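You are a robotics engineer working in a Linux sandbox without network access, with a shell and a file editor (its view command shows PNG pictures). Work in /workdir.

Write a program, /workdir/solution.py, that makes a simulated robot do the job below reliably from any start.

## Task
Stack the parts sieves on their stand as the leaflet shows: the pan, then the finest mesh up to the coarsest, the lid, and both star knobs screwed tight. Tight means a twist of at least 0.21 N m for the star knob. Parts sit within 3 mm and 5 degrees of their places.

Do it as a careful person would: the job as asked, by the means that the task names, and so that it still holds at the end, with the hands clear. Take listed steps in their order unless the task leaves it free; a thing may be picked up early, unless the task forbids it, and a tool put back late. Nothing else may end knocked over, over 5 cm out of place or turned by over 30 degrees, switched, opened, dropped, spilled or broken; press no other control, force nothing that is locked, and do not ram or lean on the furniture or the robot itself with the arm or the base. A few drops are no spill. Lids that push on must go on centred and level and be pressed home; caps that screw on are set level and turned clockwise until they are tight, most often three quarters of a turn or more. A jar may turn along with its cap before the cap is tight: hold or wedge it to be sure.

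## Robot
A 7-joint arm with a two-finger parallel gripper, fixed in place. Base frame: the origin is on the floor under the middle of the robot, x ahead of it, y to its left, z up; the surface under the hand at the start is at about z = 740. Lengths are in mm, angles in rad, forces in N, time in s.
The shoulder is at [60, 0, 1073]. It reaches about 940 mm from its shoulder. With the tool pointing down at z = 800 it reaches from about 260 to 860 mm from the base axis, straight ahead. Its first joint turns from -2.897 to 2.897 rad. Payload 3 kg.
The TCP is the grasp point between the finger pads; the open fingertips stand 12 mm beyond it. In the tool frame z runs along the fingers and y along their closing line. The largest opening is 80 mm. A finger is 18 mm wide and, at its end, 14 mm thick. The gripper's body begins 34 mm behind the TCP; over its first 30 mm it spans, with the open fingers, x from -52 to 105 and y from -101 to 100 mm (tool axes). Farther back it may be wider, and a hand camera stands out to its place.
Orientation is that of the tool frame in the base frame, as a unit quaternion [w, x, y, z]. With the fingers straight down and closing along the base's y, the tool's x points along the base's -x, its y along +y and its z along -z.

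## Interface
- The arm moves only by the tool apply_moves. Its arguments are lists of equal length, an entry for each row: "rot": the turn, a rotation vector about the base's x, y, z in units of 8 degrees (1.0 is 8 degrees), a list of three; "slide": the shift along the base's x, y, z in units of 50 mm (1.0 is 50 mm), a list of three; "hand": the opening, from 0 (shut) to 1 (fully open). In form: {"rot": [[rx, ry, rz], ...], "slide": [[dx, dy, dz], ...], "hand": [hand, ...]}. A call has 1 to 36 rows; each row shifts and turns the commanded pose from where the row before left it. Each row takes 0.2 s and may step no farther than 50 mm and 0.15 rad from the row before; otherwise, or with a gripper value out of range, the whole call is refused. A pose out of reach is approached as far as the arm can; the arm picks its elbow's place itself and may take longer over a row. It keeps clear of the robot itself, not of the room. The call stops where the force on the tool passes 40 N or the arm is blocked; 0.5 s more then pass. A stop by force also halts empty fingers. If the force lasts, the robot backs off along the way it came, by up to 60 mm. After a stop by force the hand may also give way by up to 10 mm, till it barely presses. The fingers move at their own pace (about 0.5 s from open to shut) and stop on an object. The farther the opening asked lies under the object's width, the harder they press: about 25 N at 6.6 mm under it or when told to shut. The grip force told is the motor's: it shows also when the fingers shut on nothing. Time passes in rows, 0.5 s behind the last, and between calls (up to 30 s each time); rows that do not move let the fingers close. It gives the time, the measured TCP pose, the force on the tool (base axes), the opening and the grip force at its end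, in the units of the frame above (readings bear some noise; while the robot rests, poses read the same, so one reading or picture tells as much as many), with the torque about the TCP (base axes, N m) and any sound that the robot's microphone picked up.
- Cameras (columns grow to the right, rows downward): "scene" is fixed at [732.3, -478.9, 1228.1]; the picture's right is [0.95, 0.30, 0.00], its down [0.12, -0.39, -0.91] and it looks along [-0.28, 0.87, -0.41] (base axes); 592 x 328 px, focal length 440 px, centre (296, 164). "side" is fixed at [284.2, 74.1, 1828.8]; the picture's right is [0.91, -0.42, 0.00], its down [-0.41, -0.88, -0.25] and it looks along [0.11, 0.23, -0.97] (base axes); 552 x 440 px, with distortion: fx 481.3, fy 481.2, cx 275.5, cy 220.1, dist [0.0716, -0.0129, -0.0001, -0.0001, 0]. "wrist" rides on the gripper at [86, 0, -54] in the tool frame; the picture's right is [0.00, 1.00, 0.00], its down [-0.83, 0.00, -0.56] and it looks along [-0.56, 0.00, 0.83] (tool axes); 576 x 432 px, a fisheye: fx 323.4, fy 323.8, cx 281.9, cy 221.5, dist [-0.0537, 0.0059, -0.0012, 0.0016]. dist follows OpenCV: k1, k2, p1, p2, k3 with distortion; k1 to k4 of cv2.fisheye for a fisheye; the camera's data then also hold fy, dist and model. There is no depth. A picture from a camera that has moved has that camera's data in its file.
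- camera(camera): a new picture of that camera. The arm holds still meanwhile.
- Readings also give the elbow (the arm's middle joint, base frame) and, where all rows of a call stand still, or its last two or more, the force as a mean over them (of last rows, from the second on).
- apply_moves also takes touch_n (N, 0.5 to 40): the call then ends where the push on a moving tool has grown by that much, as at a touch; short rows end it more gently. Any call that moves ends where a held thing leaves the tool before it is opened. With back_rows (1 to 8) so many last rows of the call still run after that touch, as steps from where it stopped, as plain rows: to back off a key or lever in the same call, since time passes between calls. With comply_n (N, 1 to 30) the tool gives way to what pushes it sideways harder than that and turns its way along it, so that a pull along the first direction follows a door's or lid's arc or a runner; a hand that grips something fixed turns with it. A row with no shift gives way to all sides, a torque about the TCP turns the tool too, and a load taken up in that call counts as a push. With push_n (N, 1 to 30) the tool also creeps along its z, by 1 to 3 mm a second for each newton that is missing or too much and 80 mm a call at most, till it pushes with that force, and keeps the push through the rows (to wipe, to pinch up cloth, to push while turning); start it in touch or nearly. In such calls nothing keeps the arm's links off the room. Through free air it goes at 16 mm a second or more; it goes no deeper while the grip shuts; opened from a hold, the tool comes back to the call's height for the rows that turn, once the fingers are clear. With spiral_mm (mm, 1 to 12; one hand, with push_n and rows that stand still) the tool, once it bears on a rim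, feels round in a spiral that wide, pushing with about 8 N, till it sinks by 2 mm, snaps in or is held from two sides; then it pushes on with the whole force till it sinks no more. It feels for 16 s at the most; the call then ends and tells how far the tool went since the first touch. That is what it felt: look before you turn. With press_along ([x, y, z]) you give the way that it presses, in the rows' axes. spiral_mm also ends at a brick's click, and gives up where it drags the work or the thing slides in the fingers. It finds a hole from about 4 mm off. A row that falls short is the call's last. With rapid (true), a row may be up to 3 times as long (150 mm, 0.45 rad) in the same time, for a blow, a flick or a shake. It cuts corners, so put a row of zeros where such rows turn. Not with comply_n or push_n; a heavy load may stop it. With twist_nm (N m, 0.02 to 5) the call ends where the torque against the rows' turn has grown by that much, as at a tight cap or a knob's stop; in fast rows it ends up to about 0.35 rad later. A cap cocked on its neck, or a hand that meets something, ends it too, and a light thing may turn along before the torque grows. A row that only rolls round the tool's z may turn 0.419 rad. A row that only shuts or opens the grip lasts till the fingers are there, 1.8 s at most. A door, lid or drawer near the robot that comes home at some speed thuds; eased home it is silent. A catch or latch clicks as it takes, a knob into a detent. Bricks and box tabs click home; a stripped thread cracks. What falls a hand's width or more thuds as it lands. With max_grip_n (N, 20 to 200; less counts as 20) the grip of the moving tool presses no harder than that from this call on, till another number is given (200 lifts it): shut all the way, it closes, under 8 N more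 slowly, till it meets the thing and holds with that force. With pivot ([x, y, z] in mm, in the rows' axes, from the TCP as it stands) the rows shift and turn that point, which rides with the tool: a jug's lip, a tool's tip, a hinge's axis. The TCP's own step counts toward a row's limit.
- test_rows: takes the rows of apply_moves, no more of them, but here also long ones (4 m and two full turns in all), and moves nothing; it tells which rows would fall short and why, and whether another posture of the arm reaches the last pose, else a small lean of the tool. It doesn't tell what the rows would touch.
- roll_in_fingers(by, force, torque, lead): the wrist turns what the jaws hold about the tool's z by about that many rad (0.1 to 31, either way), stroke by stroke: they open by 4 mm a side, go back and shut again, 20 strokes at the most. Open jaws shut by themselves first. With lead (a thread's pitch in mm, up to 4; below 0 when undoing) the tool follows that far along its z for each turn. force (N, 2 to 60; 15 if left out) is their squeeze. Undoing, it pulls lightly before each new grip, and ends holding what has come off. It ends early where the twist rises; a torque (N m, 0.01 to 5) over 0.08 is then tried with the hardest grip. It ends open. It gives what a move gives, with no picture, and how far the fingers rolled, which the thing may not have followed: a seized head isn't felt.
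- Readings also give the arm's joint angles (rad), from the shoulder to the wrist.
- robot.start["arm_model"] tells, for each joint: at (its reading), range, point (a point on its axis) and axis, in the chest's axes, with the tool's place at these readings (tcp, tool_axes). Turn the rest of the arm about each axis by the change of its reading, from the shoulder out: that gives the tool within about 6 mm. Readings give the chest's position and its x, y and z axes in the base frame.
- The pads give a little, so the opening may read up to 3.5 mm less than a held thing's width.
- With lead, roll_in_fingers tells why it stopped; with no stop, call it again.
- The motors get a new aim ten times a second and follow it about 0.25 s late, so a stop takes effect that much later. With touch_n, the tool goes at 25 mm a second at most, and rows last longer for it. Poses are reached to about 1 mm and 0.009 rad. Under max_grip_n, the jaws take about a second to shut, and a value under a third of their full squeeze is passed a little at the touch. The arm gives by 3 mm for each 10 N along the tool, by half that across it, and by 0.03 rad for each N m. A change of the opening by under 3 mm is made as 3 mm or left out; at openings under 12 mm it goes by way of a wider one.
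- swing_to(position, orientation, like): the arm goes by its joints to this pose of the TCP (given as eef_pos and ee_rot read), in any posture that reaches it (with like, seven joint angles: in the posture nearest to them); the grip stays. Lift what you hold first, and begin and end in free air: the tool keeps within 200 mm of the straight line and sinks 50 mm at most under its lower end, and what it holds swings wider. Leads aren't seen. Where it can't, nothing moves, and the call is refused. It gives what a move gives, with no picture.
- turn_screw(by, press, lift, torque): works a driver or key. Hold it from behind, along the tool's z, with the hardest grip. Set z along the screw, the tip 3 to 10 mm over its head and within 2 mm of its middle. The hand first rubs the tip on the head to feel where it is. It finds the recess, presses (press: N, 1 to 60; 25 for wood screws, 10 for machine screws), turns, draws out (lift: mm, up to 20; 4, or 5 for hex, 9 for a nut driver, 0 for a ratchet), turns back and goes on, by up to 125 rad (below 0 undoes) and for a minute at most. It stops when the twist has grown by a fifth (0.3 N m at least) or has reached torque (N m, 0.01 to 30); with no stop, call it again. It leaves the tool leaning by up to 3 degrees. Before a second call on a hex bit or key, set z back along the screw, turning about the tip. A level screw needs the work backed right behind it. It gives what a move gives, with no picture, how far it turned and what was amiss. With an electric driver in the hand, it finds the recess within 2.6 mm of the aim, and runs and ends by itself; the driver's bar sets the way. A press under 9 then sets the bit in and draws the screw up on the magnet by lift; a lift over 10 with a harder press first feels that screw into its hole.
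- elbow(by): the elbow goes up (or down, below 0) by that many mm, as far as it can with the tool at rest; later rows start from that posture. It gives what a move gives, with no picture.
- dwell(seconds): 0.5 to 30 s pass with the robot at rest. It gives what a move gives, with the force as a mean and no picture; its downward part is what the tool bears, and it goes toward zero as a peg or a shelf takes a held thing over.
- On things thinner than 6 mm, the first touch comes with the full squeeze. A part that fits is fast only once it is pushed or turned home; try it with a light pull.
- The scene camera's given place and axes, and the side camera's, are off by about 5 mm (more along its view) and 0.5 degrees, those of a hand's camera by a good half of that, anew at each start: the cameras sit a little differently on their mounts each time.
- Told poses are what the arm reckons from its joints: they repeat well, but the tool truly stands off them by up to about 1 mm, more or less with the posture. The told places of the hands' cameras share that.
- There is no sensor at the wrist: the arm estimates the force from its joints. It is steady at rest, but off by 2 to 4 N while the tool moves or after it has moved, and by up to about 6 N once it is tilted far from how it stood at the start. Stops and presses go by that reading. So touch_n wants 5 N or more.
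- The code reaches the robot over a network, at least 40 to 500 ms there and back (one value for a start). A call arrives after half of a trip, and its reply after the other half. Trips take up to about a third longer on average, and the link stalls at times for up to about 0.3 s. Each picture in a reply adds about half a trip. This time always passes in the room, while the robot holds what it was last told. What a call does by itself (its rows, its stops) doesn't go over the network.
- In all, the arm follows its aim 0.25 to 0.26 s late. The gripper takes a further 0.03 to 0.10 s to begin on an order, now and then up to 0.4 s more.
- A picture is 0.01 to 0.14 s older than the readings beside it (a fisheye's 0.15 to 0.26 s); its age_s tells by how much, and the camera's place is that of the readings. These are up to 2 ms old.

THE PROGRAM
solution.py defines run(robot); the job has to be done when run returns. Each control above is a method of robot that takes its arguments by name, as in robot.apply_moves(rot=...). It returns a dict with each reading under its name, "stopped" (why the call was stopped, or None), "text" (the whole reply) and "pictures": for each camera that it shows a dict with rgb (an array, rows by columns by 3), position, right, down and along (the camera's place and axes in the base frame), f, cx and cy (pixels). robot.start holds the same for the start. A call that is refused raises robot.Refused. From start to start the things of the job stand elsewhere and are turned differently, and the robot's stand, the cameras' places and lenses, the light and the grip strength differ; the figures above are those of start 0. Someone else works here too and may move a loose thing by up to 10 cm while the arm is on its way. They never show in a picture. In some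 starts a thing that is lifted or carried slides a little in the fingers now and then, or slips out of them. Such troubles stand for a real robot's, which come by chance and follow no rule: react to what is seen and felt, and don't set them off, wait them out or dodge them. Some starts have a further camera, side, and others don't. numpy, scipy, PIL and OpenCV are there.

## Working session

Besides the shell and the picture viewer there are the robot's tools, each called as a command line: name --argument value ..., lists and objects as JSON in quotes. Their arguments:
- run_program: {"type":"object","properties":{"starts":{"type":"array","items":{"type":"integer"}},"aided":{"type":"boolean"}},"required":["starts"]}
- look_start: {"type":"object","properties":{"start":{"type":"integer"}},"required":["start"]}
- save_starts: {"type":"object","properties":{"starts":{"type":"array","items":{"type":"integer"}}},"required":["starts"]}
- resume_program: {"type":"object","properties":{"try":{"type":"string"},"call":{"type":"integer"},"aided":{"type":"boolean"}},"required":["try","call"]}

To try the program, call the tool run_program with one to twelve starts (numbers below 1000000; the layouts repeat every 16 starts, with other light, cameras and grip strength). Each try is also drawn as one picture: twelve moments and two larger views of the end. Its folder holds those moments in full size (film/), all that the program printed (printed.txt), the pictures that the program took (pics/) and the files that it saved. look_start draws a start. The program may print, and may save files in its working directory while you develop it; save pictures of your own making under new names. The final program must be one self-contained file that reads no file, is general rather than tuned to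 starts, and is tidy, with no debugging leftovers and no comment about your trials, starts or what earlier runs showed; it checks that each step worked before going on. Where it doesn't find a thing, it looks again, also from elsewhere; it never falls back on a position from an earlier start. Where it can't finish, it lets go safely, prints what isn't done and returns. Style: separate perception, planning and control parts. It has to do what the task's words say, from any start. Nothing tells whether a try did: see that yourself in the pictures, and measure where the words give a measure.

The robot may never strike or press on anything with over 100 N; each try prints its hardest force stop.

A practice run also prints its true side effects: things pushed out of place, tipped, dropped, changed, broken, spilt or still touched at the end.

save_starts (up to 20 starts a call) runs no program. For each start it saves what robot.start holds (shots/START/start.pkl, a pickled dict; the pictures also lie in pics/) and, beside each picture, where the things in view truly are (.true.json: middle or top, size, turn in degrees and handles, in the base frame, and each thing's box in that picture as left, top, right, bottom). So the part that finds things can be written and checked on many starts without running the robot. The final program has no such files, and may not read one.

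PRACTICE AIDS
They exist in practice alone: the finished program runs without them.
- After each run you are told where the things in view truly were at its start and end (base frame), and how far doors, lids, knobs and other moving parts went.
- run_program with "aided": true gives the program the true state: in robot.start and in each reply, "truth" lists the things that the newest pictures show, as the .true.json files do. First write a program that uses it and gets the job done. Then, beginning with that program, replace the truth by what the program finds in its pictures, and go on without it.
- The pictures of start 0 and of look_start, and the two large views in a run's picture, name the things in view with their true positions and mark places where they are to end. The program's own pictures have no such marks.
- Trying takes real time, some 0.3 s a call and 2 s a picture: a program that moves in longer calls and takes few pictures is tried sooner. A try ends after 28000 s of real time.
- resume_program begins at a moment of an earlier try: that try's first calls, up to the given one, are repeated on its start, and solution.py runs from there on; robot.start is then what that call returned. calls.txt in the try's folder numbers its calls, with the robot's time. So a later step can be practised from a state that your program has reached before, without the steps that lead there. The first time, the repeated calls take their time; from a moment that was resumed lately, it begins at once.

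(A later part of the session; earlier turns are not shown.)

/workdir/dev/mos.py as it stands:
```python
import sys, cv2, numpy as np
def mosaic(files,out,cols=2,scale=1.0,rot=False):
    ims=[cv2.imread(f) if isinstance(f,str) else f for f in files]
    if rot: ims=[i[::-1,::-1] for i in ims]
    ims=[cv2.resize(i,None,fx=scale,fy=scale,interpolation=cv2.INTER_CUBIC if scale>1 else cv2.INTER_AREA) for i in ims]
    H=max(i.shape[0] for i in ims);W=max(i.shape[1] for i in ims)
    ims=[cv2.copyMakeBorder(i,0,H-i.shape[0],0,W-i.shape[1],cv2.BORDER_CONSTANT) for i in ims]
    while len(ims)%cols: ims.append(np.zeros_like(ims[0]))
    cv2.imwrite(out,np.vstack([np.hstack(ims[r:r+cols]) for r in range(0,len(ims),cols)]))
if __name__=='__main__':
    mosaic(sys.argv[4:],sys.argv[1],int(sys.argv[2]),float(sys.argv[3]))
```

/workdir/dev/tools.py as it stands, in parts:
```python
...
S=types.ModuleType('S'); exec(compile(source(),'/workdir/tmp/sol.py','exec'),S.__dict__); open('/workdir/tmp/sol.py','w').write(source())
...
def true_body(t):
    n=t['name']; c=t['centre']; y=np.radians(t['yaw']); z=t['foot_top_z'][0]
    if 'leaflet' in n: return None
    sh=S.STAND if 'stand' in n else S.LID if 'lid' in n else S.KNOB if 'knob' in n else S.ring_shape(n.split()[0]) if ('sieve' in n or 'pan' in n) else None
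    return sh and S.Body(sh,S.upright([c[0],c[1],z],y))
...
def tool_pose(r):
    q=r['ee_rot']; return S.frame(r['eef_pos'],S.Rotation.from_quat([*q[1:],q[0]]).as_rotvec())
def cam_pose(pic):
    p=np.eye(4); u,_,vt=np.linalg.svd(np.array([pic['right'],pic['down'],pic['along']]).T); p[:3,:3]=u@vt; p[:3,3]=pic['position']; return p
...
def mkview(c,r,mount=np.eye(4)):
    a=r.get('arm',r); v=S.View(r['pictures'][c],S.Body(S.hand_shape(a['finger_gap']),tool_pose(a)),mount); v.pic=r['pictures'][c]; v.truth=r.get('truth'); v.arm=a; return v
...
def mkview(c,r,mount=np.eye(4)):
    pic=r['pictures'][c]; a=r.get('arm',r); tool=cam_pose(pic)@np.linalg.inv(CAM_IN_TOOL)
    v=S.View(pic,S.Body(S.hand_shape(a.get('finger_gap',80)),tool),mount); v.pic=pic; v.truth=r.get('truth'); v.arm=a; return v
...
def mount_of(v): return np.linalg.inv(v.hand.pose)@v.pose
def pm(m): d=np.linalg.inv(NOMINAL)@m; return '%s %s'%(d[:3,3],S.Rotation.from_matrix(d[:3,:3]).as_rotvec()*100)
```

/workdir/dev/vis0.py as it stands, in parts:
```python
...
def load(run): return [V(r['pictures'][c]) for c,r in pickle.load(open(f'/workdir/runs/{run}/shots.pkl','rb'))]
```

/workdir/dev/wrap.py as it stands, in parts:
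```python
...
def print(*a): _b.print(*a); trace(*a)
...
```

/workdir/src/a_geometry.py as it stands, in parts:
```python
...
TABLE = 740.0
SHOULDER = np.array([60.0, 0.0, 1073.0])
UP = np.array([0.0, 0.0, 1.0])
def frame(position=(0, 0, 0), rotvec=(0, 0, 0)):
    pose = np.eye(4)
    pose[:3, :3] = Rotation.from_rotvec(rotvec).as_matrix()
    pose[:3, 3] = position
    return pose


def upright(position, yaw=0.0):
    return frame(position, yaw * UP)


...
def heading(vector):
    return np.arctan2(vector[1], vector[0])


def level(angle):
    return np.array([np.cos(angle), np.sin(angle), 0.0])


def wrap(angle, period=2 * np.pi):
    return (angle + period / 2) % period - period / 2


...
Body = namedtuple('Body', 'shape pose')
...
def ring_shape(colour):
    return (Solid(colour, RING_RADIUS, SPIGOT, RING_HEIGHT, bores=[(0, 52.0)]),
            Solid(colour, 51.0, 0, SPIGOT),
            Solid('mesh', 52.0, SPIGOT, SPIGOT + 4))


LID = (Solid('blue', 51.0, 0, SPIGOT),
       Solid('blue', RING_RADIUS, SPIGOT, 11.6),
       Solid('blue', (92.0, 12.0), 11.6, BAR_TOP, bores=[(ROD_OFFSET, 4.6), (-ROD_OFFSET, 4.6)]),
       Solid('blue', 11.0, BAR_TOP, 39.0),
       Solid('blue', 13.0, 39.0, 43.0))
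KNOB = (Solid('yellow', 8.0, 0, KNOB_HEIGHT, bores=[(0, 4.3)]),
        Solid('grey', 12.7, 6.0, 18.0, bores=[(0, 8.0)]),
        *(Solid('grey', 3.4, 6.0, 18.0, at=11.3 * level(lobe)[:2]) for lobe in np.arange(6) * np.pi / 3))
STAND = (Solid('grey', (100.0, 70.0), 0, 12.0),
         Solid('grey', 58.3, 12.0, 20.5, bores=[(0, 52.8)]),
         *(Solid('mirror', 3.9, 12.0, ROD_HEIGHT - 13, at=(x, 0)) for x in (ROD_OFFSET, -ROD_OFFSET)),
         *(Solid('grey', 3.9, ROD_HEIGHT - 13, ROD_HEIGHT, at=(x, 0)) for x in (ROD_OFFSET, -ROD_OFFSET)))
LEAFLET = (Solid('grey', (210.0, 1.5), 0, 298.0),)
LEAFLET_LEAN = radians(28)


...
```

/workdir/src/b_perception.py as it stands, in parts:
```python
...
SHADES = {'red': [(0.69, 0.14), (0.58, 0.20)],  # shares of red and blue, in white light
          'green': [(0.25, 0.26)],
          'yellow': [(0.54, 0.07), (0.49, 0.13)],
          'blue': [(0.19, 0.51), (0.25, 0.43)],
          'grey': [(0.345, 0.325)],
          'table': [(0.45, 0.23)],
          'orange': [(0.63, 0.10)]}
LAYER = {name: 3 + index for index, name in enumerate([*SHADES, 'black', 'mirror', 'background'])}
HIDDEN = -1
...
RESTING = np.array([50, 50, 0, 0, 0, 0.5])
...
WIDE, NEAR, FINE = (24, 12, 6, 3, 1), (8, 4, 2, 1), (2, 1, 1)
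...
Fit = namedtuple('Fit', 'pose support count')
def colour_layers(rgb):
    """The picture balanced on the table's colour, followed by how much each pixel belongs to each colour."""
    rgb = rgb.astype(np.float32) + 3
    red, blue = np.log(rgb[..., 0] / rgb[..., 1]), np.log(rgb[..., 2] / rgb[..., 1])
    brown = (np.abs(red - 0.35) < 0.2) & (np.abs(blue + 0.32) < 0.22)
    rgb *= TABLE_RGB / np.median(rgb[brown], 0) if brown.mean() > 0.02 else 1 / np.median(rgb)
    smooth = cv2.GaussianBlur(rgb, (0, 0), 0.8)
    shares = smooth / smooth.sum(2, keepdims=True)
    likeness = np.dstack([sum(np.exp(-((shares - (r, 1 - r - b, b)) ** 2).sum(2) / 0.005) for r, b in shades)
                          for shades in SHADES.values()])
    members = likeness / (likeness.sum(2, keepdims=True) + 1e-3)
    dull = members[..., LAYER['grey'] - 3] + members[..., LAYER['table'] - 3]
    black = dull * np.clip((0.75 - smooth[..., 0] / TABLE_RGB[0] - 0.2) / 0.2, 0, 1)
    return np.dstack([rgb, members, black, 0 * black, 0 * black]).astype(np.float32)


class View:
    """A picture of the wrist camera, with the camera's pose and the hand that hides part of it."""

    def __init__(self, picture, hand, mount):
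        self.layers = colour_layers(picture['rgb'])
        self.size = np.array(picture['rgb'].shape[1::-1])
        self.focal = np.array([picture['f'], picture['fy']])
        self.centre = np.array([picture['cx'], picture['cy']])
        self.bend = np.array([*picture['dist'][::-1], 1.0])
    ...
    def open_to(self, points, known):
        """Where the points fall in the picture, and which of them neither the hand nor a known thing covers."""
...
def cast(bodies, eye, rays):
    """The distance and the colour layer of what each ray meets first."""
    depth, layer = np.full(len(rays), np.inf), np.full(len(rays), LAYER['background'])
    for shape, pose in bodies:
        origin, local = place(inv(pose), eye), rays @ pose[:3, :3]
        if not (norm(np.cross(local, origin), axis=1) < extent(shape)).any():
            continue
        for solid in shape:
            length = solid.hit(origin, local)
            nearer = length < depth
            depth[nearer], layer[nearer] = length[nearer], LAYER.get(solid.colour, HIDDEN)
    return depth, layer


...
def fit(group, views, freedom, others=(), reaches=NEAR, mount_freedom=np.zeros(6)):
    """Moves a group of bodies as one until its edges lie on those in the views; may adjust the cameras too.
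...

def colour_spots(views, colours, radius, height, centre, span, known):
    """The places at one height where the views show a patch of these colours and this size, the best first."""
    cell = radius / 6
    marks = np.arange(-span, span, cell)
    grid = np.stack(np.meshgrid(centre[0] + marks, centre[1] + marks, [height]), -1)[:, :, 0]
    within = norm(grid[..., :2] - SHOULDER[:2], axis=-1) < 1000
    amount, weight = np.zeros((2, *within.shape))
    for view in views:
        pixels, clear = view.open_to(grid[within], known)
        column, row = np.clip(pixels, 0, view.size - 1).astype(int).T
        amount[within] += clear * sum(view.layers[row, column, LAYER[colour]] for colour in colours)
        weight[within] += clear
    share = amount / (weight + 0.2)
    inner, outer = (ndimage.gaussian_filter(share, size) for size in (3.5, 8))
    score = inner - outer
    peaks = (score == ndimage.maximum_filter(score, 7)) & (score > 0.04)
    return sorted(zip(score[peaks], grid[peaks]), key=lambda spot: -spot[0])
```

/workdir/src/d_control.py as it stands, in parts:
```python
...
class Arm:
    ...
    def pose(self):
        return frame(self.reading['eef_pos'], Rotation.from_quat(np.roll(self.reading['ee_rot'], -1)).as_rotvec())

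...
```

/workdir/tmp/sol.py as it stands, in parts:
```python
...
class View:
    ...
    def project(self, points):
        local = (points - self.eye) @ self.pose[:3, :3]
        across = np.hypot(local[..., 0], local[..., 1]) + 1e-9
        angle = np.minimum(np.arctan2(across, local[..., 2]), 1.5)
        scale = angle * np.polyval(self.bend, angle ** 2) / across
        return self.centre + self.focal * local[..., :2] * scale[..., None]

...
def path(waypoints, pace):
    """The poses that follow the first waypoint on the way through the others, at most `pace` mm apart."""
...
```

View /workdir/tmp/a.png

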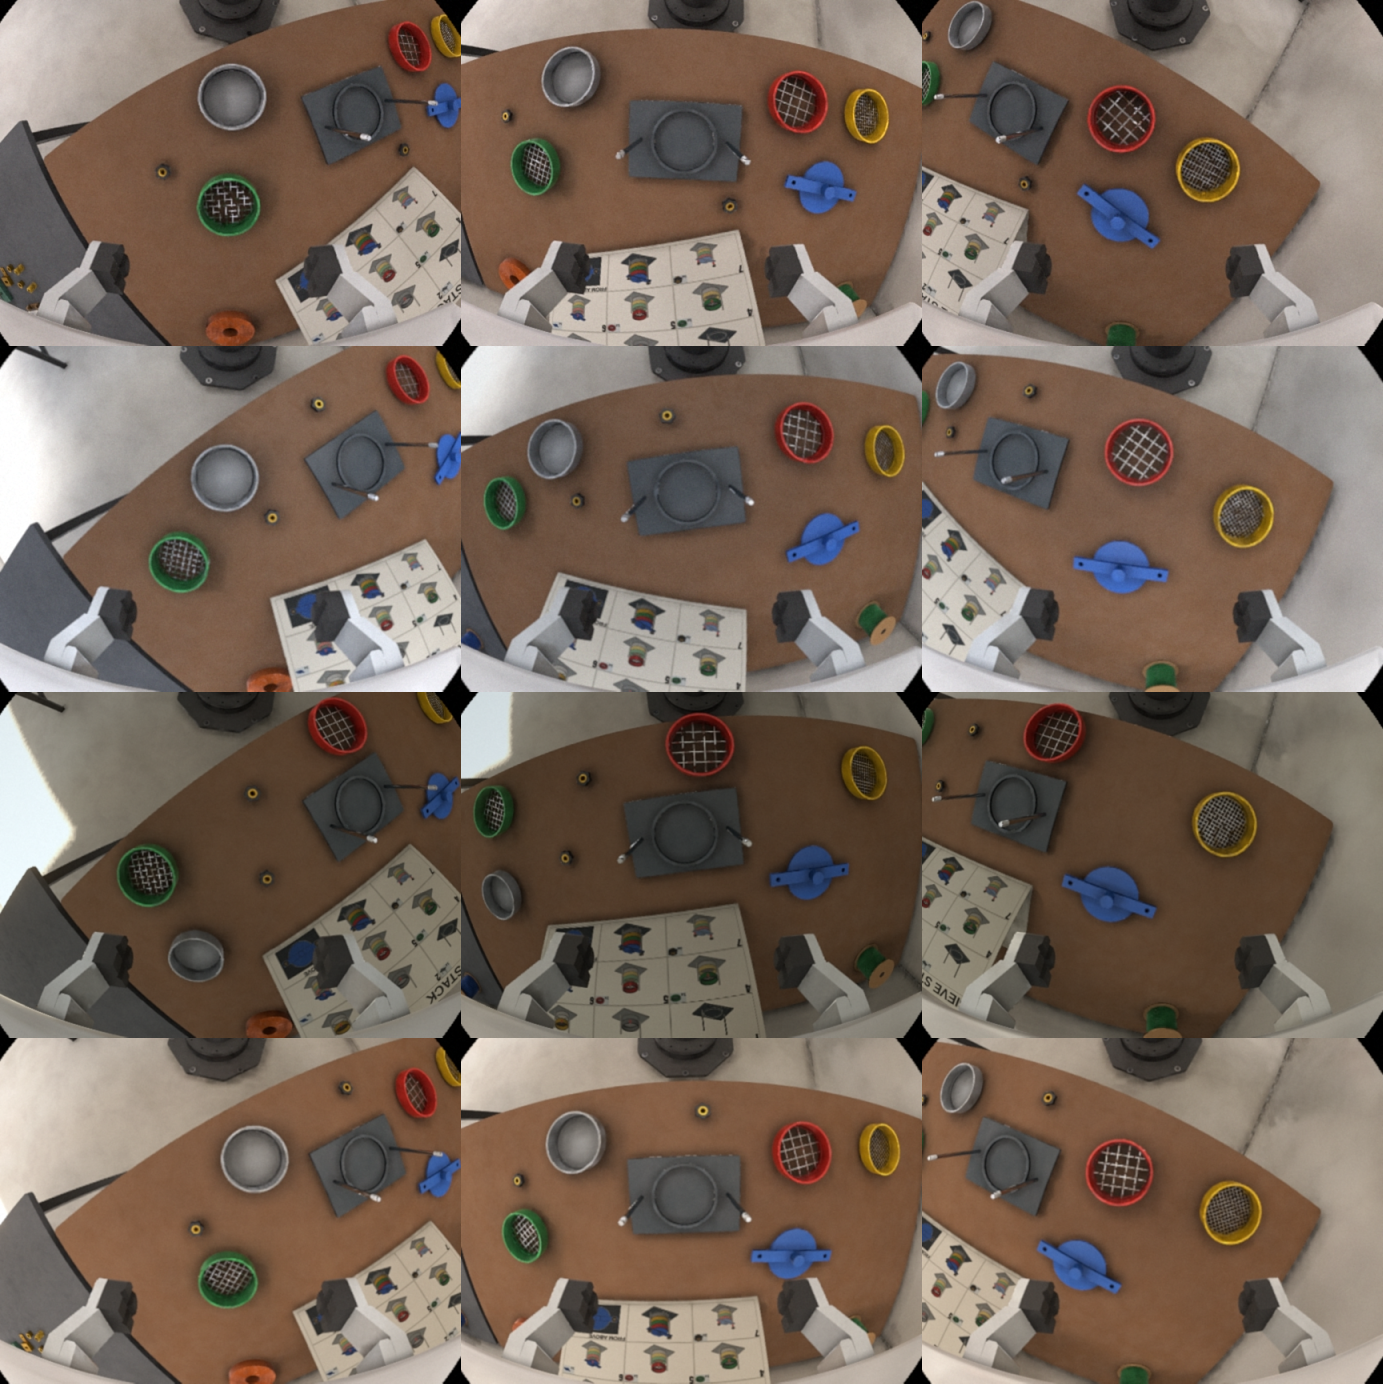

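run_program --starts '[1,3,8,9,10,11,12,13,14,15]' --aided true

```text
start 1: the program ran to its end; ended at 34 s after 17 calls; force stops 0; side effects: none; picture: runs/018_start1/film.png
truly, at the start (base frame, mm): grey catch pan middle [699.0, 252.0, 759.0], turned 146.0 degrees; yellow fine sieve middle [81.0, 692.0, 759.0], turned -40.0 degrees; green medium sieve middle [584.0, 139.0, 759.0], turned -167.0 degrees; red coarse sieve middle [236.0, 489.0, 759.0], turned 28.0 degrees; blue sieve lid middle [331.0, 660.0, 761.0], turned -43.0 degrees; star knob middle [616.0, 373.0, 749.0], turned -15.0 degrees; star knob middle [547.0, 443.0, 749.0], turned 165.0 degrees; sieve stand middle [435.0, 407.0, 825.0], turned -45.0 degrees
truly, at the end (base frame, mm): grey catch pan middle [699.0, 252.0, 759.0], turned 146.0 degrees; yellow fine sieve middle [81.0, 692.0, 759.0], turned -40.0 degrees; green medium sieve middle [584.0, 139.0, 759.0], turned -167.0 degrees; red coarse sieve middle [236.0, 489.0, 759.0], turned 28.0 degrees; blue sieve lid middle [331.0, 660.0, 761.0], turned -43.0 degrees; star knob middle [616.0, 373.0, 749.0], turned -15.0 degrees; star knob middle [547.0, 443.0, 749.0], turned 165.0 degrees; sieve stand middle [435.0, 407.0, 825.0], turned -45.0 degrees; leaflet middle [719.0, 534.0, 873.0], turned -52.0 degrees

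start 3: the program crashed; ended at 4 s after 4 calls; force stops 0; side effects: none; picture: runs/018_start3/film.png
truly, at the start (base frame, mm): grey catch pan middle [557.0, -117.0, 759.0], turned -97.0 degrees; yellow fine sieve middle [553.0, 517.0, 759.0], turned 10.0 degrees; green medium sieve middle [576.0, -346.0, 759.0], turned -126.0 degrees; red coarse sieve middle [560.0, 304.0, 759.0], turned 4.0 degrees; blue sieve lid middle [709.0, 294.0, 761.0], turned -88.0 degrees; star knob middle [756.0, -143.0, 749.0], turned -73.0 degrees; star knob middle [793.0, 104.0, 749.0], turned -61.0 degrees; sieve stand middle [645.0, 80.0, 825.0], turned -90.0 degrees
truly, at the end (base frame, mm): grey catch pan middle [557.0, -117.0, 759.0], turned -97.0 degrees; yellow fine sieve middle [553.0, 517.0, 759.0], turned 10.0 degrees; green medium sieve middle [576.0, -346.0, 759.0], turned -126.0 degrees; red coarse sieve middle [560.0, 304.0, 759.0], turned 4.0 degrees; blue sieve lid middle [709.0, 294.0, 761.0], turned -88.0 degrees; star knob middle [756.0, -143.0, 749.0], turned -73.0 degrees; star knob middle [793.0, 104.0, 749.0], turned -61.0 degrees
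Traceback (most recent call last):
  File "solution.py", line 590, in run
    try: _run(spy)
         ~~~~^^^^^
  File "solution.py", line 564, in run
    c = np.array([*st[0]['centre'][:2], TABLE]); th = bearing(c)
                   ~~^^^
IndexError: list index out of range

start 8: the program ran to its end; ended at 33 s after 17 calls; force stops 0; side effects: none; picture: runs/018_start8/film.png
truly, at the start (base frame, mm): grey catch pan middle [359.0, 232.0, 759.0], turned 15.0 degrees; yellow fine sieve middle [-106.0, 692.0, 759.0], turned 178.0 degrees; green medium sieve middle [577.0, 85.0, 759.0], turned 106.0 degrees; red coarse sieve middle [31.0, 569.0, 759.0], turned -57.0 degrees; blue sieve lid middle [130.0, 794.0, 761.0], turned 70.0 degrees; star knob middle [413.0, 441.0, 749.0], turned -147.0 degrees; star knob middle [491.0, 370.0, 749.0], turned 77.0 degrees; sieve stand middle [258.0, 442.0, 825.0], turned -45.0 degrees
truly, at the end (base frame, mm): grey catch pan middle [359.0, 232.0, 759.0], turned 15.0 degrees; yellow fine sieve middle [-106.0, 692.0, 759.0], turned 178.0 degrees; green medium sieve middle [577.0, 85.0, 759.0], turned 106.0 degrees; red coarse sieve middle [31.0, 569.0, 759.0], turned -57.0 degrees; blue sieve lid middle [130.0, 794.0, 761.0], turned 70.0 degrees; star knob middle [413.0, 441.0, 749.0], turned -147.0 degrees; star knob middle [491.0, 370.0, 749.0], turned 77.0 degrees; leaflet middle [486.0, 614.0, 873.0], turned -49.0 degrees; sieve stand middle [258.0, 442.0, 825.0], turned -45.0 degrees

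start 9: the program ran to its end; ended at 32 s after 17 calls; force stops 0; side effects: none; picture: runs/018_start9/film.png
truly, at the start (base frame, mm): grey catch pan middle [625.0, 210.0, 759.0], turned -52.0 degrees; yellow fine sieve middle [201.0, 660.0, 759.0], turned 156.0 degrees; green medium sieve middle [779.0, 128.0, 759.0], turned -65.0 degrees; red coarse sieve middle [347.0, 510.0, 759.0], turned 40.0 degrees; blue sieve lid middle [396.0, 816.0, 761.0], turned 148.0 degrees; star knob middle [741.0, 407.0, 749.0], turned 155.0 degrees; star knob middle [494.0, 276.0, 749.0], turned 145.0 degrees; sieve stand middle [541.0, 442.0, 825.0], turned -45.0 degrees
truly, at the end (base frame, mm): grey catch pan middle [625.0, 210.0, 759.0], turned -52.0 degrees; yellow fine sieve middle [201.0, 660.0, 759.0], turned 156.0 degrees; green medium sieve middle [779.0, 128.0, 759.0], turned -65.0 degrees; red coarse sieve middle [347.0, 510.0, 759.0], turned 40.0 degrees; blue sieve lid middle [396.0, 816.0, 761.0], turned 148.0 degrees; star knob middle [741.0, 407.0, 749.0], turned 155.0 degrees; star knob middle [494.0, 276.0, 749.0], turned 145.0 degrees; sieve stand middle [541.0, 442.0, 825.0], turned -45.0 degrees

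start 10: the program ran to its end; ended at 29 s after 17 calls; force stops 0; side effects: none; picture: runs/018_start10/film.png
truly, at the start (base frame, mm): grey catch pan middle [551.0, 40.0, 759.0], turned 36.0 degrees; yellow fine sieve middle [119.0, 506.0, 759.0], turned 11.0 degrees; green medium sieve middle [775.0, 47.0, 759.0], turned -49.0 degrees; red coarse sieve middle [268.0, 340.0, 759.0], turned 27.0 degrees; blue sieve lid middle [424.0, 610.0, 761.0], turned -165.0 degrees; star knob middle [556.0, 304.0, 749.0], turned -39.0 degrees; star knob middle [642.0, -51.0, 749.0], turned 179.0 degrees; sieve stand middle [470.0, 230.0, 825.0], turned -45.0 degrees
truly, at the end (base frame, mm): grey catch pan middle [551.0, 40.0, 759.0], turned 36.0 degrees; yellow fine sieve middle [119.0, 506.0, 759.0], turned 11.0 degrees; green medium sieve middle [775.0, 47.0, 759.0], turned -49.0 degrees; red coarse sieve middle [268.0, 340.0, 759.0], turned 27.0 degrees; blue sieve lid middle [424.0, 610.0, 761.0], turned -165.0 degrees; star knob middle [556.0, 304.0, 749.0], turned -39.0 degrees; star knob middle [642.0, -51.0, 749.0], turned 179.0 degrees; leaflet middle [731.0, 419.0, 873.0], turned -35.0 degrees; sieve stand middle [470.0, 230.0, 825.0], turned -45.0 degrees

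start 11: the program ran to its end; ended at 34 s after 19 calls; force stops 0; side effects: none; picture: runs/018_start11/film.png
truly, at the start (base frame, mm): grey catch pan middle [517.0, 240.0, 759.0], turned -38.0 degrees; yellow fine sieve middle [33.0, 660.0, 759.0], turned 132.0 degrees; green medium sieve middle [681.0, 133.0, 759.0], turned -178.0 degrees; red coarse sieve middle [196.0, 530.0, 759.0], turned 24.0 degrees; blue sieve lid middle [288.0, 668.0, 761.0], turned -52.0 degrees; star knob middle [665.0, 294.0, 749.0], turned -156.0 degrees; star knob middle [568.0, 423.0, 749.0], turned -148.0 degrees
truly, at the end (base frame, mm): grey catch pan middle [517.0, 240.0, 759.0], turned -38.0 degrees; yellow fine sieve middle [33.0, 660.0, 759.0], turned 132.0 degrees; green medium sieve middle [681.0, 133.0, 759.0], turned -178.0 degrees; red coarse sieve middle [196.0, 530.0, 759.0], turned 24.0 degrees; blue sieve lid middle [288.0, 668.0, 761.0], turned -52.0 degrees; star knob middle [665.0, 294.0, 749.0], turned -156.0 degrees; star knob middle [568.0, 423.0, 749.0], turned -148.0 degrees; sieve stand middle [400.0, 442.0, 825.0], turned -45.0 degrees; leaflet middle [630.0, 631.0, 873.0], turned -55.0 degrees

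start 12: the program ran to its end; ended at 36 s after 17 calls; force stops 0; side effects: none; picture: runs/018_start12/film.png
truly, at the start (base frame, mm): grey catch pan middle [653.0, -256.0, 759.0], turned 0.0 degrees; yellow fine sieve middle [600.0, 375.0, 759.0], turned 19.0 degrees; green medium sieve middle [549.0, -461.0, 759.0], turned -164.0 degrees; red coarse sieve middle [543.0, 105.0, 759.0], turned -176.0 degrees; blue sieve lid middle [743.0, 215.0, 761.0], turned -90.0 degrees; star knob middle [768.0, -246.0, 749.0], turned 127.0 degrees; star knob middle [657.0, -346.0, 749.0], turned 171.0 degrees; sieve stand middle [645.0, -70.0, 825.0], turned -90.0 degrees
truly, at the end (base frame, mm): grey catch pan middle [653.0, -256.0, 759.0], turned 0.0 degrees; yellow fine sieve middle [600.0, 375.0, 759.0], turned 19.0 degrees; green medium sieve middle [549.0, -461.0, 759.0], turned -164.0 degrees; red coarse sieve middle [543.0, 105.0, 759.0], turned -176.0 degrees; blue sieve lid middle [743.0, 215.0, 761.0], turned -90.0 degrees; star knob middle [768.0, -246.0, 749.0], turned 127.0 degrees; star knob middle [657.0, -346.0, 749.0], turned 171.0 degrees; sieve stand middle [645.0, -70.0, 825.0], turned -90.0 degrees

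start 13: the program ran to its end; ended at 36 s after 17 calls; force stops 0; side effects: none; picture: runs/018_start13/film.png
truly, at the start (base frame, mm): grey catch pan middle [597.0, 191.0, 759.0], turned -92.0 degrees; yellow fine sieve middle [124.0, 589.0, 759.0], turned -12.0 degrees; green medium sieve middle [769.0, 111.0, 759.0], turned -165.0 degrees; red coarse sieve middle [241.0, 494.0, 759.0], turned 43.0 degrees; blue sieve lid middle [355.0, 703.0, 761.0], turned -35.0 degrees; star knob middle [321.0, 298.0, 749.0], turned -10.0 degrees; star knob middle [670.0, 307.0, 749.0], turned 106.0 degrees; sieve stand middle [435.0, 407.0, 825.0], turned -45.0 degrees; leaflet middle [715.0, 552.0, 873.0], turned -41.0 degrees
truly, at the end (base frame, mm): grey catch pan middle [597.0, 191.0, 759.0], turned -92.0 degrees; yellow fine sieve middle [124.0, 589.0, 759.0], turned -12.0 degrees; green medium sieve middle [769.0, 111.0, 759.0], turned -165.0 degrees; red coarse sieve middle [241.0, 494.0, 759.0], turned 43.0 degrees; blue sieve lid middle [355.0, 703.0, 761.0], turned -35.0 degrees; star knob middle [321.0, 298.0, 749.0], turned -10.0 degrees; star knob middle [670.0, 307.0, 749.0], turned 106.0 degrees; sieve stand middle [435.0, 407.0, 825.0], turned -45.0 degrees; leaflet middle [715.0, 552.0, 873.0], turned -41.0 degrees

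start 14: the program ran to its end; ended at 37 s after 19 calls; force stops 0; side effects: none; picture: runs/018_start14/film.png
truly, at the start (base frame, mm): grey catch pan middle [485.0, 238.0, 759.0], turned 27.0 degrees; yellow fine sieve middle [53.0, 791.0, 759.0], turned -11.0 degrees; green medium sieve middle [723.0, 195.0, 759.0], turned 51.0 degrees; red coarse sieve middle [143.0, 633.0, 759.0], turned -87.0 degrees; blue sieve lid middle [297.0, 731.0, 761.0], turned -32.0 degrees; star knob middle [667.0, 458.0, 749.0], turned 41.0 degrees; star knob middle [572.0, 398.0, 749.0], turned -12.0 degrees
truly, at the end (base frame, mm): grey catch pan middle [485.0, 238.0, 759.0], turned 27.0 degrees; yellow fine sieve middle [53.0, 791.0, 759.0], turned -11.0 degrees; green medium sieve middle [723.0, 195.0, 759.0], turned 51.0 degrees; red coarse sieve middle [143.0, 633.0, 759.0], turned -87.0 degrees; blue sieve lid middle [297.0, 731.0, 761.0], turned -32.0 degrees; star knob middle [667.0, 458.0, 749.0], turned 41.0 degrees; star knob middle [572.0, 398.0, 749.0], turned -12.0 degrees; sieve stand middle [435.0, 477.0, 825.0], turned -45.0 degrees; leaflet middle [599.0, 718.0, 873.0], turned -45.0 degrees

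start 15: the program ran to its end; ended at 38 s after 19 calls; force stops 0; side effects: none; picture: runs/018_start15/film.png
truly, at the start (base frame, mm): grey catch pan middle [590.0, 321.0, 759.0], turned 87.0 degrees; yellow fine sieve middle [54.0, 758.0, 759.0], turned 40.0 degrees; green medium sieve middle [672.0, 112.0, 759.0], turned 68.0 degrees; red coarse sieve middle [165.0, 544.0, 759.0], turned -30.0 degrees; blue sieve lid middle [310.0, 670.0, 761.0], turned -158.0 degrees; star knob middle [698.0, 367.0, 749.0], turned 137.0 degrees; star knob middle [825.0, 207.0, 749.0], turned 12.0 degrees
truly, at the end (base frame, mm): grey catch pan middle [590.0, 321.0, 759.0], turned 87.0 degrees; yellow fine sieve middle [54.0, 758.0, 759.0], turned 40.0 degrees; green medium sieve middle [672.0, 112.0, 759.0], turned 68.0 degrees; red coarse sieve middle [165.0, 544.0, 759.0], turned -30.0 degrees; blue sieve lid middle [310.0, 670.0, 761.0], turned -158.0 degrees; star knob middle [698.0, 367.0, 749.0], turned 137.0 degrees; star knob middle [825.0, 207.0, 749.0], turned 12.0 degrees; sieve stand middle [435.0, 477.0, 825.0], turned -45.0 degrees
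```

```bash
cd /workdir; python3 - <<'E'
p='src/b_perception.py'; s=open(p).read()
s=s.replace("enumerate([*SHADES, 'black', 'mirror', 'background'])","enumerate([*SHADES, 'mesh', 'mirror', 'background'])")
a=s.index("    dull = members"); b=s.index("class View")
s=s[:a]+"    return np.dstack([rgb, members, np.zeros_like(rgb)]).astype(np.float32)\n\n\n"+s[b:]
s=s.replace("""        for solid in shape:
            spacing = 6""","""        for solid in (solid for solid in shape if solid.colour != 'mesh'):
            spacing = 6""")
a=s.index("def colour_spots")
s=s[:a]+'''def colour_spots(views, colour, radius, centre, span, known):
    """The places at the height of `centre` where the views show a patch of this colour and size, with scores."""
    cell = radius / 4
    marks = np.arange(-span, span, cell)
    grid = np.stack(np.meshgrid(centre[0] + marks, centre[1] + marks, centre[2:]), -1)[:, :, 0]
    within = norm(grid[..., :2] - SHOULDER[:2], axis=-1) < 1000
    amount, weight = np.zeros((2, *within.shape))
    for view in views:
        pixels, clear = view.open_to(grid[within], known)
        column, row = np.clip(pixels.round(), 0, view.size - 1).astype(int).T
        amount[within] += clear * view.layers[row, column, LAYER[colour]]
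        weight[within] += clear
    off_centre = norm(np.mgrid[-7:8, -7:8], axis=0) * cell / radius
    inside, around = off_centre < 1.1, np.abs(off_centre - 1.5) < 0.25
    kernel = inside / inside.sum() - around / around.sum()
    score = ndimage.gaussian_filter(cv2.filter2D(amount / (weight + 0.2), -1, kernel), 0.8)
    peaks = (score == ndimage.maximum_filter(score, 7)) & (score > 0.04)
    return list(zip(score[peaks], grid[peaks]))


def best_fit(groups, views, freedom, others, reaches=WIDE):
    fits = [fit(group, views, freedom, others, reaches) for group in groups]
    return max(fits, key=lambda found: found.support, default=Fit(None, 0, 0))


def search_table(kind, views, known):
    """Looks for a thing that stands upright on the table."""
    spots = colour_spots(views, kind.colour, kind.radius, SHOULDER * (1, 1, 0) + (TABLE + kind.height) * UP, 1000, known)
    guesses = [[Body(kind.shape, upright(spot - kind.height * UP, yaw))]
               for _, spot in sorted(spots, key=lambda spot: -spot[0])[:4] for yaw in kind.yaws]
    return best_fit(guesses, views, RESTING, known, [reach for reach in WIDE if reach < kind.radius])


def search_leaflet(stand, views, known):
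    """Looks for the leaflet, which leans away from the robot somewhere behind the stand."""
    ahead = upright(stand[:3, 3], heading(stand[:3, 1] * np.sign(stand[:3, 1] @ (stand[:3, 3] - SHOULDER))) - np.pi / 2)
    feet = [ahead @ frame((aside, behind, 0)) for aside in (-120, -40, 40, 120) for behind in (150, 230)]
    found = best_fit([[Body((), foot), Body(LEAFLET, foot @ LEAFLET_LEAN)] for foot in feet],
                     views, RESTING * 2, known, (60, 40, 24, 12, 6, 3))
    return found._replace(pose=found.pose @ LEAFLET_LEAN)
'''
open(p,'w').write(s)
p='src/a_geometry.py'; s=open(p).read()
s=s.replace("LEAFLET_LEAN = radians(28)\n",'''LEAFLET_LEAN = frame(rotvec=(radians(-28), 0, 0))

# A thing's shape, the colour, radius and height of the patch that gives it away, and the turns to try on it.
Kind = namedtuple('Kind', 'shape colour radius height yaws')
KINDS = {'stand': Kind(STAND, 'grey', 90, 12, radians([0, 30, 60, 90, 120, 150])),
         'pan': Kind(ring_shape('grey'), 'grey', 56, 28, [0]),
         'fine sieve': Kind(ring_shape('yellow'), 'yellow', 56, 28, [0]),
         'medium sieve': Kind(ring_shape('green'), 'green', 56, 28, [0]),
         'coarse sieve': Kind(ring_shape('red'), 'red', 56, 28, [0]),
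         'lid': Kind(LID, 'blue', 60, 15, radians([0, 30, 60, 90, 120, 150])),
         'first knob': Kind(KNOB, 'yellow', 8, 17, radians([0, 20, 40])),
         'second knob': Kind(KNOB, 'yellow', 8, 17, radians([0, 20, 40]))}
''')
open(p,'w').write(s)
E
python3 - <<'E'
p='/workdir/dev/tools.py'; s=open(p).read()
s+='''
def log_of(run): return pickle.load(open(f'/workdir/runs/{run}/log.pkl','rb'))
def log_views(run,mount=None):
    out=[]; L=log_of(run)
    pic=L[0][2]['pictures']['wrist']; m0=np.linalg.inv(tool_pose(L[0][2]))@cam_pose(pic)
    for i,(n,kw,r) in enumerate(L):
        if 'eef_pos' in r: arm=r
        if n=='camera':
            r['arm']=arm; v=mkview('wrist',r,m0 if mount is None else mount); v.call=i; out.append(v)
    return out
def all_truth(vs):
    T={}
    for v in vs:
        for t in v.truth or []: T[(t['name'],tuple(t['centre']))]=t
    return list(T.values())
def classes(v):
    cols=np.array([(0,0,255),(0,255,0),(0,255,255),(255,0,0),(200,200,200),(40,70,110),(0,128,255)],float)
    return (v.layers[...,3:10]@cols).astype(np.uint8)
SURVEYS=['017_start%d'%i for i in (0,2,4,5,6,7)]+['018_start%d'%i for i in (1,8,9,10,11,12,13,14,15)]
'''
open(p,'w').write(s)
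E
cat > tmp/t2.py <<'E'
import sys,time; sys.path.insert(0,'/workdir/dev')
from tools import *
key={'stand':'stand','pan':'pan','fine sieve':'fine','medium sieve':'medium','coarse sieve':'coarse','lid':'lid','first knob':'knob','second knob':'knob'}
for run in SURVEYS[int(sys.argv[1])::2]:
    vs=log_views(run); T=all_truth(vs); t0=time.time()
    f0=S.search_table(S.KINDS['stand'],vs[:1],[])
    f=S.search_table(S.KINDS['stand'],vs[-7:-4],[])
    g=S.fit([S.Body(S.STAND,f.pose)],vs[-7:],S.RESTING,reaches=S.NEAR+S.FINE,mount_freedom=S.MOUNT)
    out='%s first %.2f/%d d%.0f | %.2f | %s'%(run,f0.support,f0.count,np.linalg.norm((f0.pose-g.pose)[:3,3]) if f0.count else -1,f.support,pm(mount_of(vs[-1])))
    known=[]
    for n,k in S.KINDS.items():
        f=g if n=='stand' else S.search_table(k,vs[-7:-4],known)
        if f.pose is None: out+='\n   MISSING '+n; continue
        known.append(S.Body(k.shape,f.pose))
        e=min([(f.pose[:2,3]-t['centre'][:2],S.wrap(np.degrees(S.heading(f.pose[:3,0]))-t['yaw'],60 if 'knob' in n else 180)) for t in T if key[n] in t['name']],key=lambda e:np.linalg.norm(e[0]))
        out+=('\n   ' if n=='stand' else ' | ')+'%s %.2f/%d %.1f%s'%(key[n][:4],f.support,f.count,np.linalg.norm(e[0]),' y%.0f'%e[1] if len(k.yaws)>1 else '')
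    f=S.search_leaflet(g.pose,vs[-7:-4],known); L=[t for t in T if 'leaf' in t['name']]
    yaw=S.heading(f.pose[:3,0]); c=f.pose[:3,3]+96*S.level(yaw+np.pi/2)
    print(out+' | leaf %.2f/%d'%f[1:],(c[:2]-L[0]['centre'][:2]).round() if L else '', round(np.degrees(yaw)-L[0]['yaw']) if L else '','%.0fs'%(time.time()-t0),flush=True)
E
export OMP_NUM_THREADS=1; python3 tmp/t2.py 0 > tmp/o0 2>&1 & python3 tmp/t2.py 1 > tmp/o1 2>&1; wait; cat tmp/o0 tmp/o1
```

```text
017_start0 first 0.88/91 d6 | 0.80 | [ 4.    0.48 -4.34] [-0.45  0.17 -0.22]
   stan 0.92/834 0.6 y-0 | pan 0.79/157 1.3 | fine 0.93/159 1.4 | medi 0.78/153 1.2 | coar 0.88/179 0.6 | lid 0.82/191 0.8 y-1 | knob 0.80/188 1.0 y-1 | knob 0.69/167 1.0 y1 | leaf 0.87/157 [2. 3.] -1 7s
017_start4 first 0.89/90 d1 | 0.85 | [ 2.51 -0.96 -3.6 ] [-0.23 -0.34  0.26]
   stan 0.88/833 1.4 y0 | pan 0.73/178 1.3 | fine 0.90/145 2.6 | medi 0.80/115 2.6 | coar 0.90/171 2.3 | lid 0.78/156 3.1 y0 | knob 0.28/69 626.9 y-9 | knob 0.49/70 605.0 y-22 | leaf 0.88/174 [1. 5.] 1 7s
017_start6 first 0.77/97 d4 | 0.86 | [-2.57  4.74 -2.32] [-0.27 -0.13  0.41]
   stan 0.86/808 0.6 y0 | pan 0.70/182 0.9 | fine 0.92/139 1.2 | medi 0.79/112 1.7 | coar 0.89/154 0.9 | lid 0.78/193 0.0 y0 | knob 0.74/206 1.3 y5 | knob 0.26/64 689.2 y12 | leaf 0.87/160 [3. 3.] 0 7s
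018_start1 first 0.89/94 d5 | 0.77 | [ 1.29 -1.04 -1.87] [0.63 0.51 0.15]
   stan 0.90/849 0.8 y-0 | pan 0.71/149 1.6 | fine 0.93/138 1.1 | medi 0.82/185 1.2 | coar 0.95/180 0.7 | lid 0.78/189 1.0 y-0 | knob 0.78/190 0.8 y3 | knob 0.31/75 542.0 y26 | leaf 0.82/230 [4. 2.] 0 7s
018_start9 first 0.61/96 d3 | 0.49 | [ 0.11  1.4  -8.62] [ 0.19  0.46 -0.03]
   stan 0.90/787 0.6 y-0 | pan 0.71/184 0.8 | fine 0.91/154 0.6 | medi 0.81/116 1.0 | coar 0.91/189 0.5 | lid 0.78/90 1.8 y0 | knob 0.26/100 523.8 y-3 | knob 0.32/72 493.0 y19 | leaf 0.95/115 [4. 4.] 0 7s
018_start11 first 0.52/74 d2 | 0.77 | [ 0.11  0.66 -5.08] [-0.32  0.    0.12]
   stan 0.92/822 0.3 y-0 | pan 0.75/174 1.3 | fine 0.90/148 1.6 | medi 0.81/143 1.4 | coar 0.88/189 0.9 | lid 0.83/203 1.6 y-0 | knob 0.71/190 1.9 y2 | knob 0.68/159 1.4 y5 | leaf 0.74/213 [4. 1.] 0 7s
018_start13 first 0.72/91 d2 | 0.67 | [-1.2  -0.28 -8.31] [-0.22  0.26  0.15]
   stan 0.90/844 0.6 y-0 | pan 0.67/188 1.1 | fine 0.74/182 1.9 | medi 0.69/116 1.2 | coar 0.76/177 0.8 | lid 0.75/160 1.1 y-1 | knob 0.73/188 0.7 y5 | knob 0.56/194 1.1 y-15 | leaf 0.80/198 [2. 2.] 0 7s
018_start15 first 0.61/44 d4 | 0.72 | [-0.15  2.08 -4.92] [-0.36  0.26  0.15]
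   stan 0.90/839 0.8 y0 | pan 0.70/179 0.4 | fine 0.91/111 2.6 | medi 0.77/145 0.5 | coar 0.94/185 1.0 | lid 0.75/195 1.0 y-0 | knob 0.71/133 1.9 y2 | knob 0.67/133 1.1 y-0 | leaf 0.89/115 [3. 5.] 0 7s
017_start2 first 0.93/71 d3 | 0.67 | [ 0.83  1.4  -5.17] [ 0.26 -0.17 -0.79]
   stan 0.93/808 0.5 y0 | pan 0.75/174 0.6 | fine 0.81/149 1.3 | medi 0.77/130 0.8 | coar 0.86/163 0.7 | lid 0.75/178 1.0 y-0 | knob 0.75/199 0.5 y-2 | knob 0.76/192 0.9 y-4 | leaf 0.82/192 [5. 2.] 0 7s
017_start5 first 0.64/59 d9 | 0.73 | [ 1.03  2.   -1.43] [-0.63  0.17 -0.41]
   stan 0.91/810 1.6 y0 | pan 0.74/112 1.5 | fine 0.86/152 1.6 | medi 0.82/140 1.7 | coar 0.79/193 1.7 | lid 0.75/200 1.3 y-1 | knob 0.76/193 1.2 y1 | knob 0.74/198 1.3 y-3 | leaf 0.81/230 [1. 3.] 0 7s
017_start7 first 0.95/123 d5 | 0.81 | [-0.83  2.34 -1.1 ] [-0.48  0.45  0.27]
   stan 0.90/839 1.4 y-0 | pan 0.72/180 1.3 | fine 0.93/150 1.1 | medi 0.77/118 2.5 | coar 0.94/185 0.9 | lid 0.80/173 0.9 y-1 | knob 0.75/194 1.6 y-7 | knob 0.72/139 2.7 y-1 | leaf 0.89/129 [5. 1.] 0 7s
018_start8 first 0.70/103 d5 | 0.44 | [ 4.39  1.05 -4.71] [-0.31 -0.04  0.51]
   stan 0.88/862 0.5 y-0 | pan 0.65/145 0.4 | fine 0.91/134 2.0 | medi 0.71/118 0.7 | coar 0.92/187 1.8 | lid 0.76/139 2.0 y0 | knob 0.30/65 340.1 y8 | knob 0.83/193 0.6 y-2 | leaf 0.85/351 [2. 2.] 0 7s
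018_start10 first 0.53/84 d3 | 0.71 | [-4.4   2.74 -6.74] [-0.66  0.69 -0.11]
   stan 0.90/795 0.2 y-0 | pan 0.73/170 0.5 | fine 0.95/118 1.8 | medi 0.77/141 1.7 | coar 0.92/150 0.5 | lid 0.80/168 1.6 y0 | knob 0.81/197 1.4 y-1 | knob 0.38/82 489.7 y3 | leaf 0.80/217 [2. 4.] 0 7s
018_start12 first 0.78/106 d3 | 0.76 | [-1.57  2.57 -0.24] [0.37 0.62 0.14]
   stan 0.89/837 1.1 y0 | pan 0.72/180 1.8 | fine 0.93/144 2.0 | medi 0.86/133 2.5 | coar 0.95/193 0.2 | lid 0.77/181 0.9 y0 | knob 0.27/93 681.0 y-8 | knob 0.33/108 637.4 y-17 | leaf 0.92/136 [6. 2.] 0 7s
018_start14 first 0.71/71 d2 | 0.84 | [-1.75  1.13 -0.73] [ 0.11 -0.2   0.72]
   stan 0.90/849 0.7 y0 | pan 0.73/179 0.5 | fine 0.87/109 3.4 | medi 0.66/129 0.6 | coar 0.91/170 0.8 | lid 0.80/153 1.8 y0 | knob 0.63/162 1.3 y4 | knob 0.26/73 627.0 y-14 | leaf 0.94/123 [4. 3.] 0 7s
```

```bash
cd /workdir; cat > tmp/t3.py <<'E'
import sys,time; sys.path.insert(0,'/workdir/dev')
from tools import *
ims=[]
for run in ['017_start4','018_start9','018_start12','018_start14']:
    vs=log_views(run); T=all_truth(vs); B=[true_body(t) for t in T if 'knob' not in t['name']]; B=[b for b in B if b]
    S.fit([b for b in B if b.shape is S.STAND],vs[-7:],S.RESTING,reaches=S.NEAR+S.FINE,mount_freedom=S.MOUNT)
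    sp=sorted(S.colour_spots(vs[-7:-4],'yellow',8,np.array([60,0,757.]),1000,B),key=lambda s:-s[0])
    K=[t['centre'] for t in T if 'knob' in t['name']]
    print(run,K,[(round(a,2),p[:2].astype(int).tolist()) for a,p in sp[:9]])
    for k in K:
        for v in vs[-7:-4]:
            uv=v.project(np.array(k,float)).astype(int); M=np.float32([[1,0,20-uv[0]],[0,1,20-uv[1]]])
            ims.append(np.vstack([cv2.warpAffine(x,M,(40,40)) for x in (v.pic['rgb'][...,::-1].copy(),classes(v))]))
mosaic(ims,'tmp/a.png',12,3)
E
python3 tmp/t3.py
```

```text
017_start4 [[698.0, 308.0, 749.0], [612.0, 296.0, 749.0]] [(np.float64(0.36), [70, 634]), (np.float64(0.34), [60, 628]), (np.float64(0.34), [86, 636]), (np.float64(0.32), [612, 298]), (np.float64(0.31), [106, 632]), (np.float64(0.31), [108, 534]), (np.float64(0.31), [44, 602]), (np.float64(0.3), [46, 614]), (np.float64(0.28), [142, 568])]
018_start9 [[741.0, 407.0, 749.0], [494.0, 276.0, 749.0]] [(np.float64(0.38), [168, 692]), (np.float64(0.37), [212, 704]), (np.float64(0.32), [198, 706]), (np.float64(0.3), [182, 604]), (np.float64(0.3), [208, 600]), (np.float64(0.28), [232, 696]), (np.float64(0.27), [228, 606]), (np.float64(0.27), [494, 276]), (np.float64(0.27), [236, 610])]
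018_start12 [[768.0, -246.0, 749.0], [657.0, -346.0, 749.0]] [(np.float64(0.37), [616, 418]), (np.float64(0.36), [644, 396]), (np.float64(0.33), [628, 410]), (np.float64(0.32), [596, 422]), (np.float64(0.31), [574, 320]), (np.float64(0.3), [548, 348]), (np.float64(0.29), [556, 334]), (np.float64(0.28), [660, -348]), (np.float64(0.27), [602, 312])]
018_start14 [[667.0, 458.0, 749.0], [572.0, 398.0, 749.0]] [(np.float64(0.39), [574, 400]), (np.float64(0.34), [74, 734]), (np.float64(0.34), [60, 730]), (np.float64(0.33), [92, 746]), (np.float64(0.32), [670, 460]), (np.float64(0.28), [104, 758]), (np.float64(0.27), [10, 806]), (np.float64(0.24), [88, 818]), (np.float64(0.22), [38, 830])]
```

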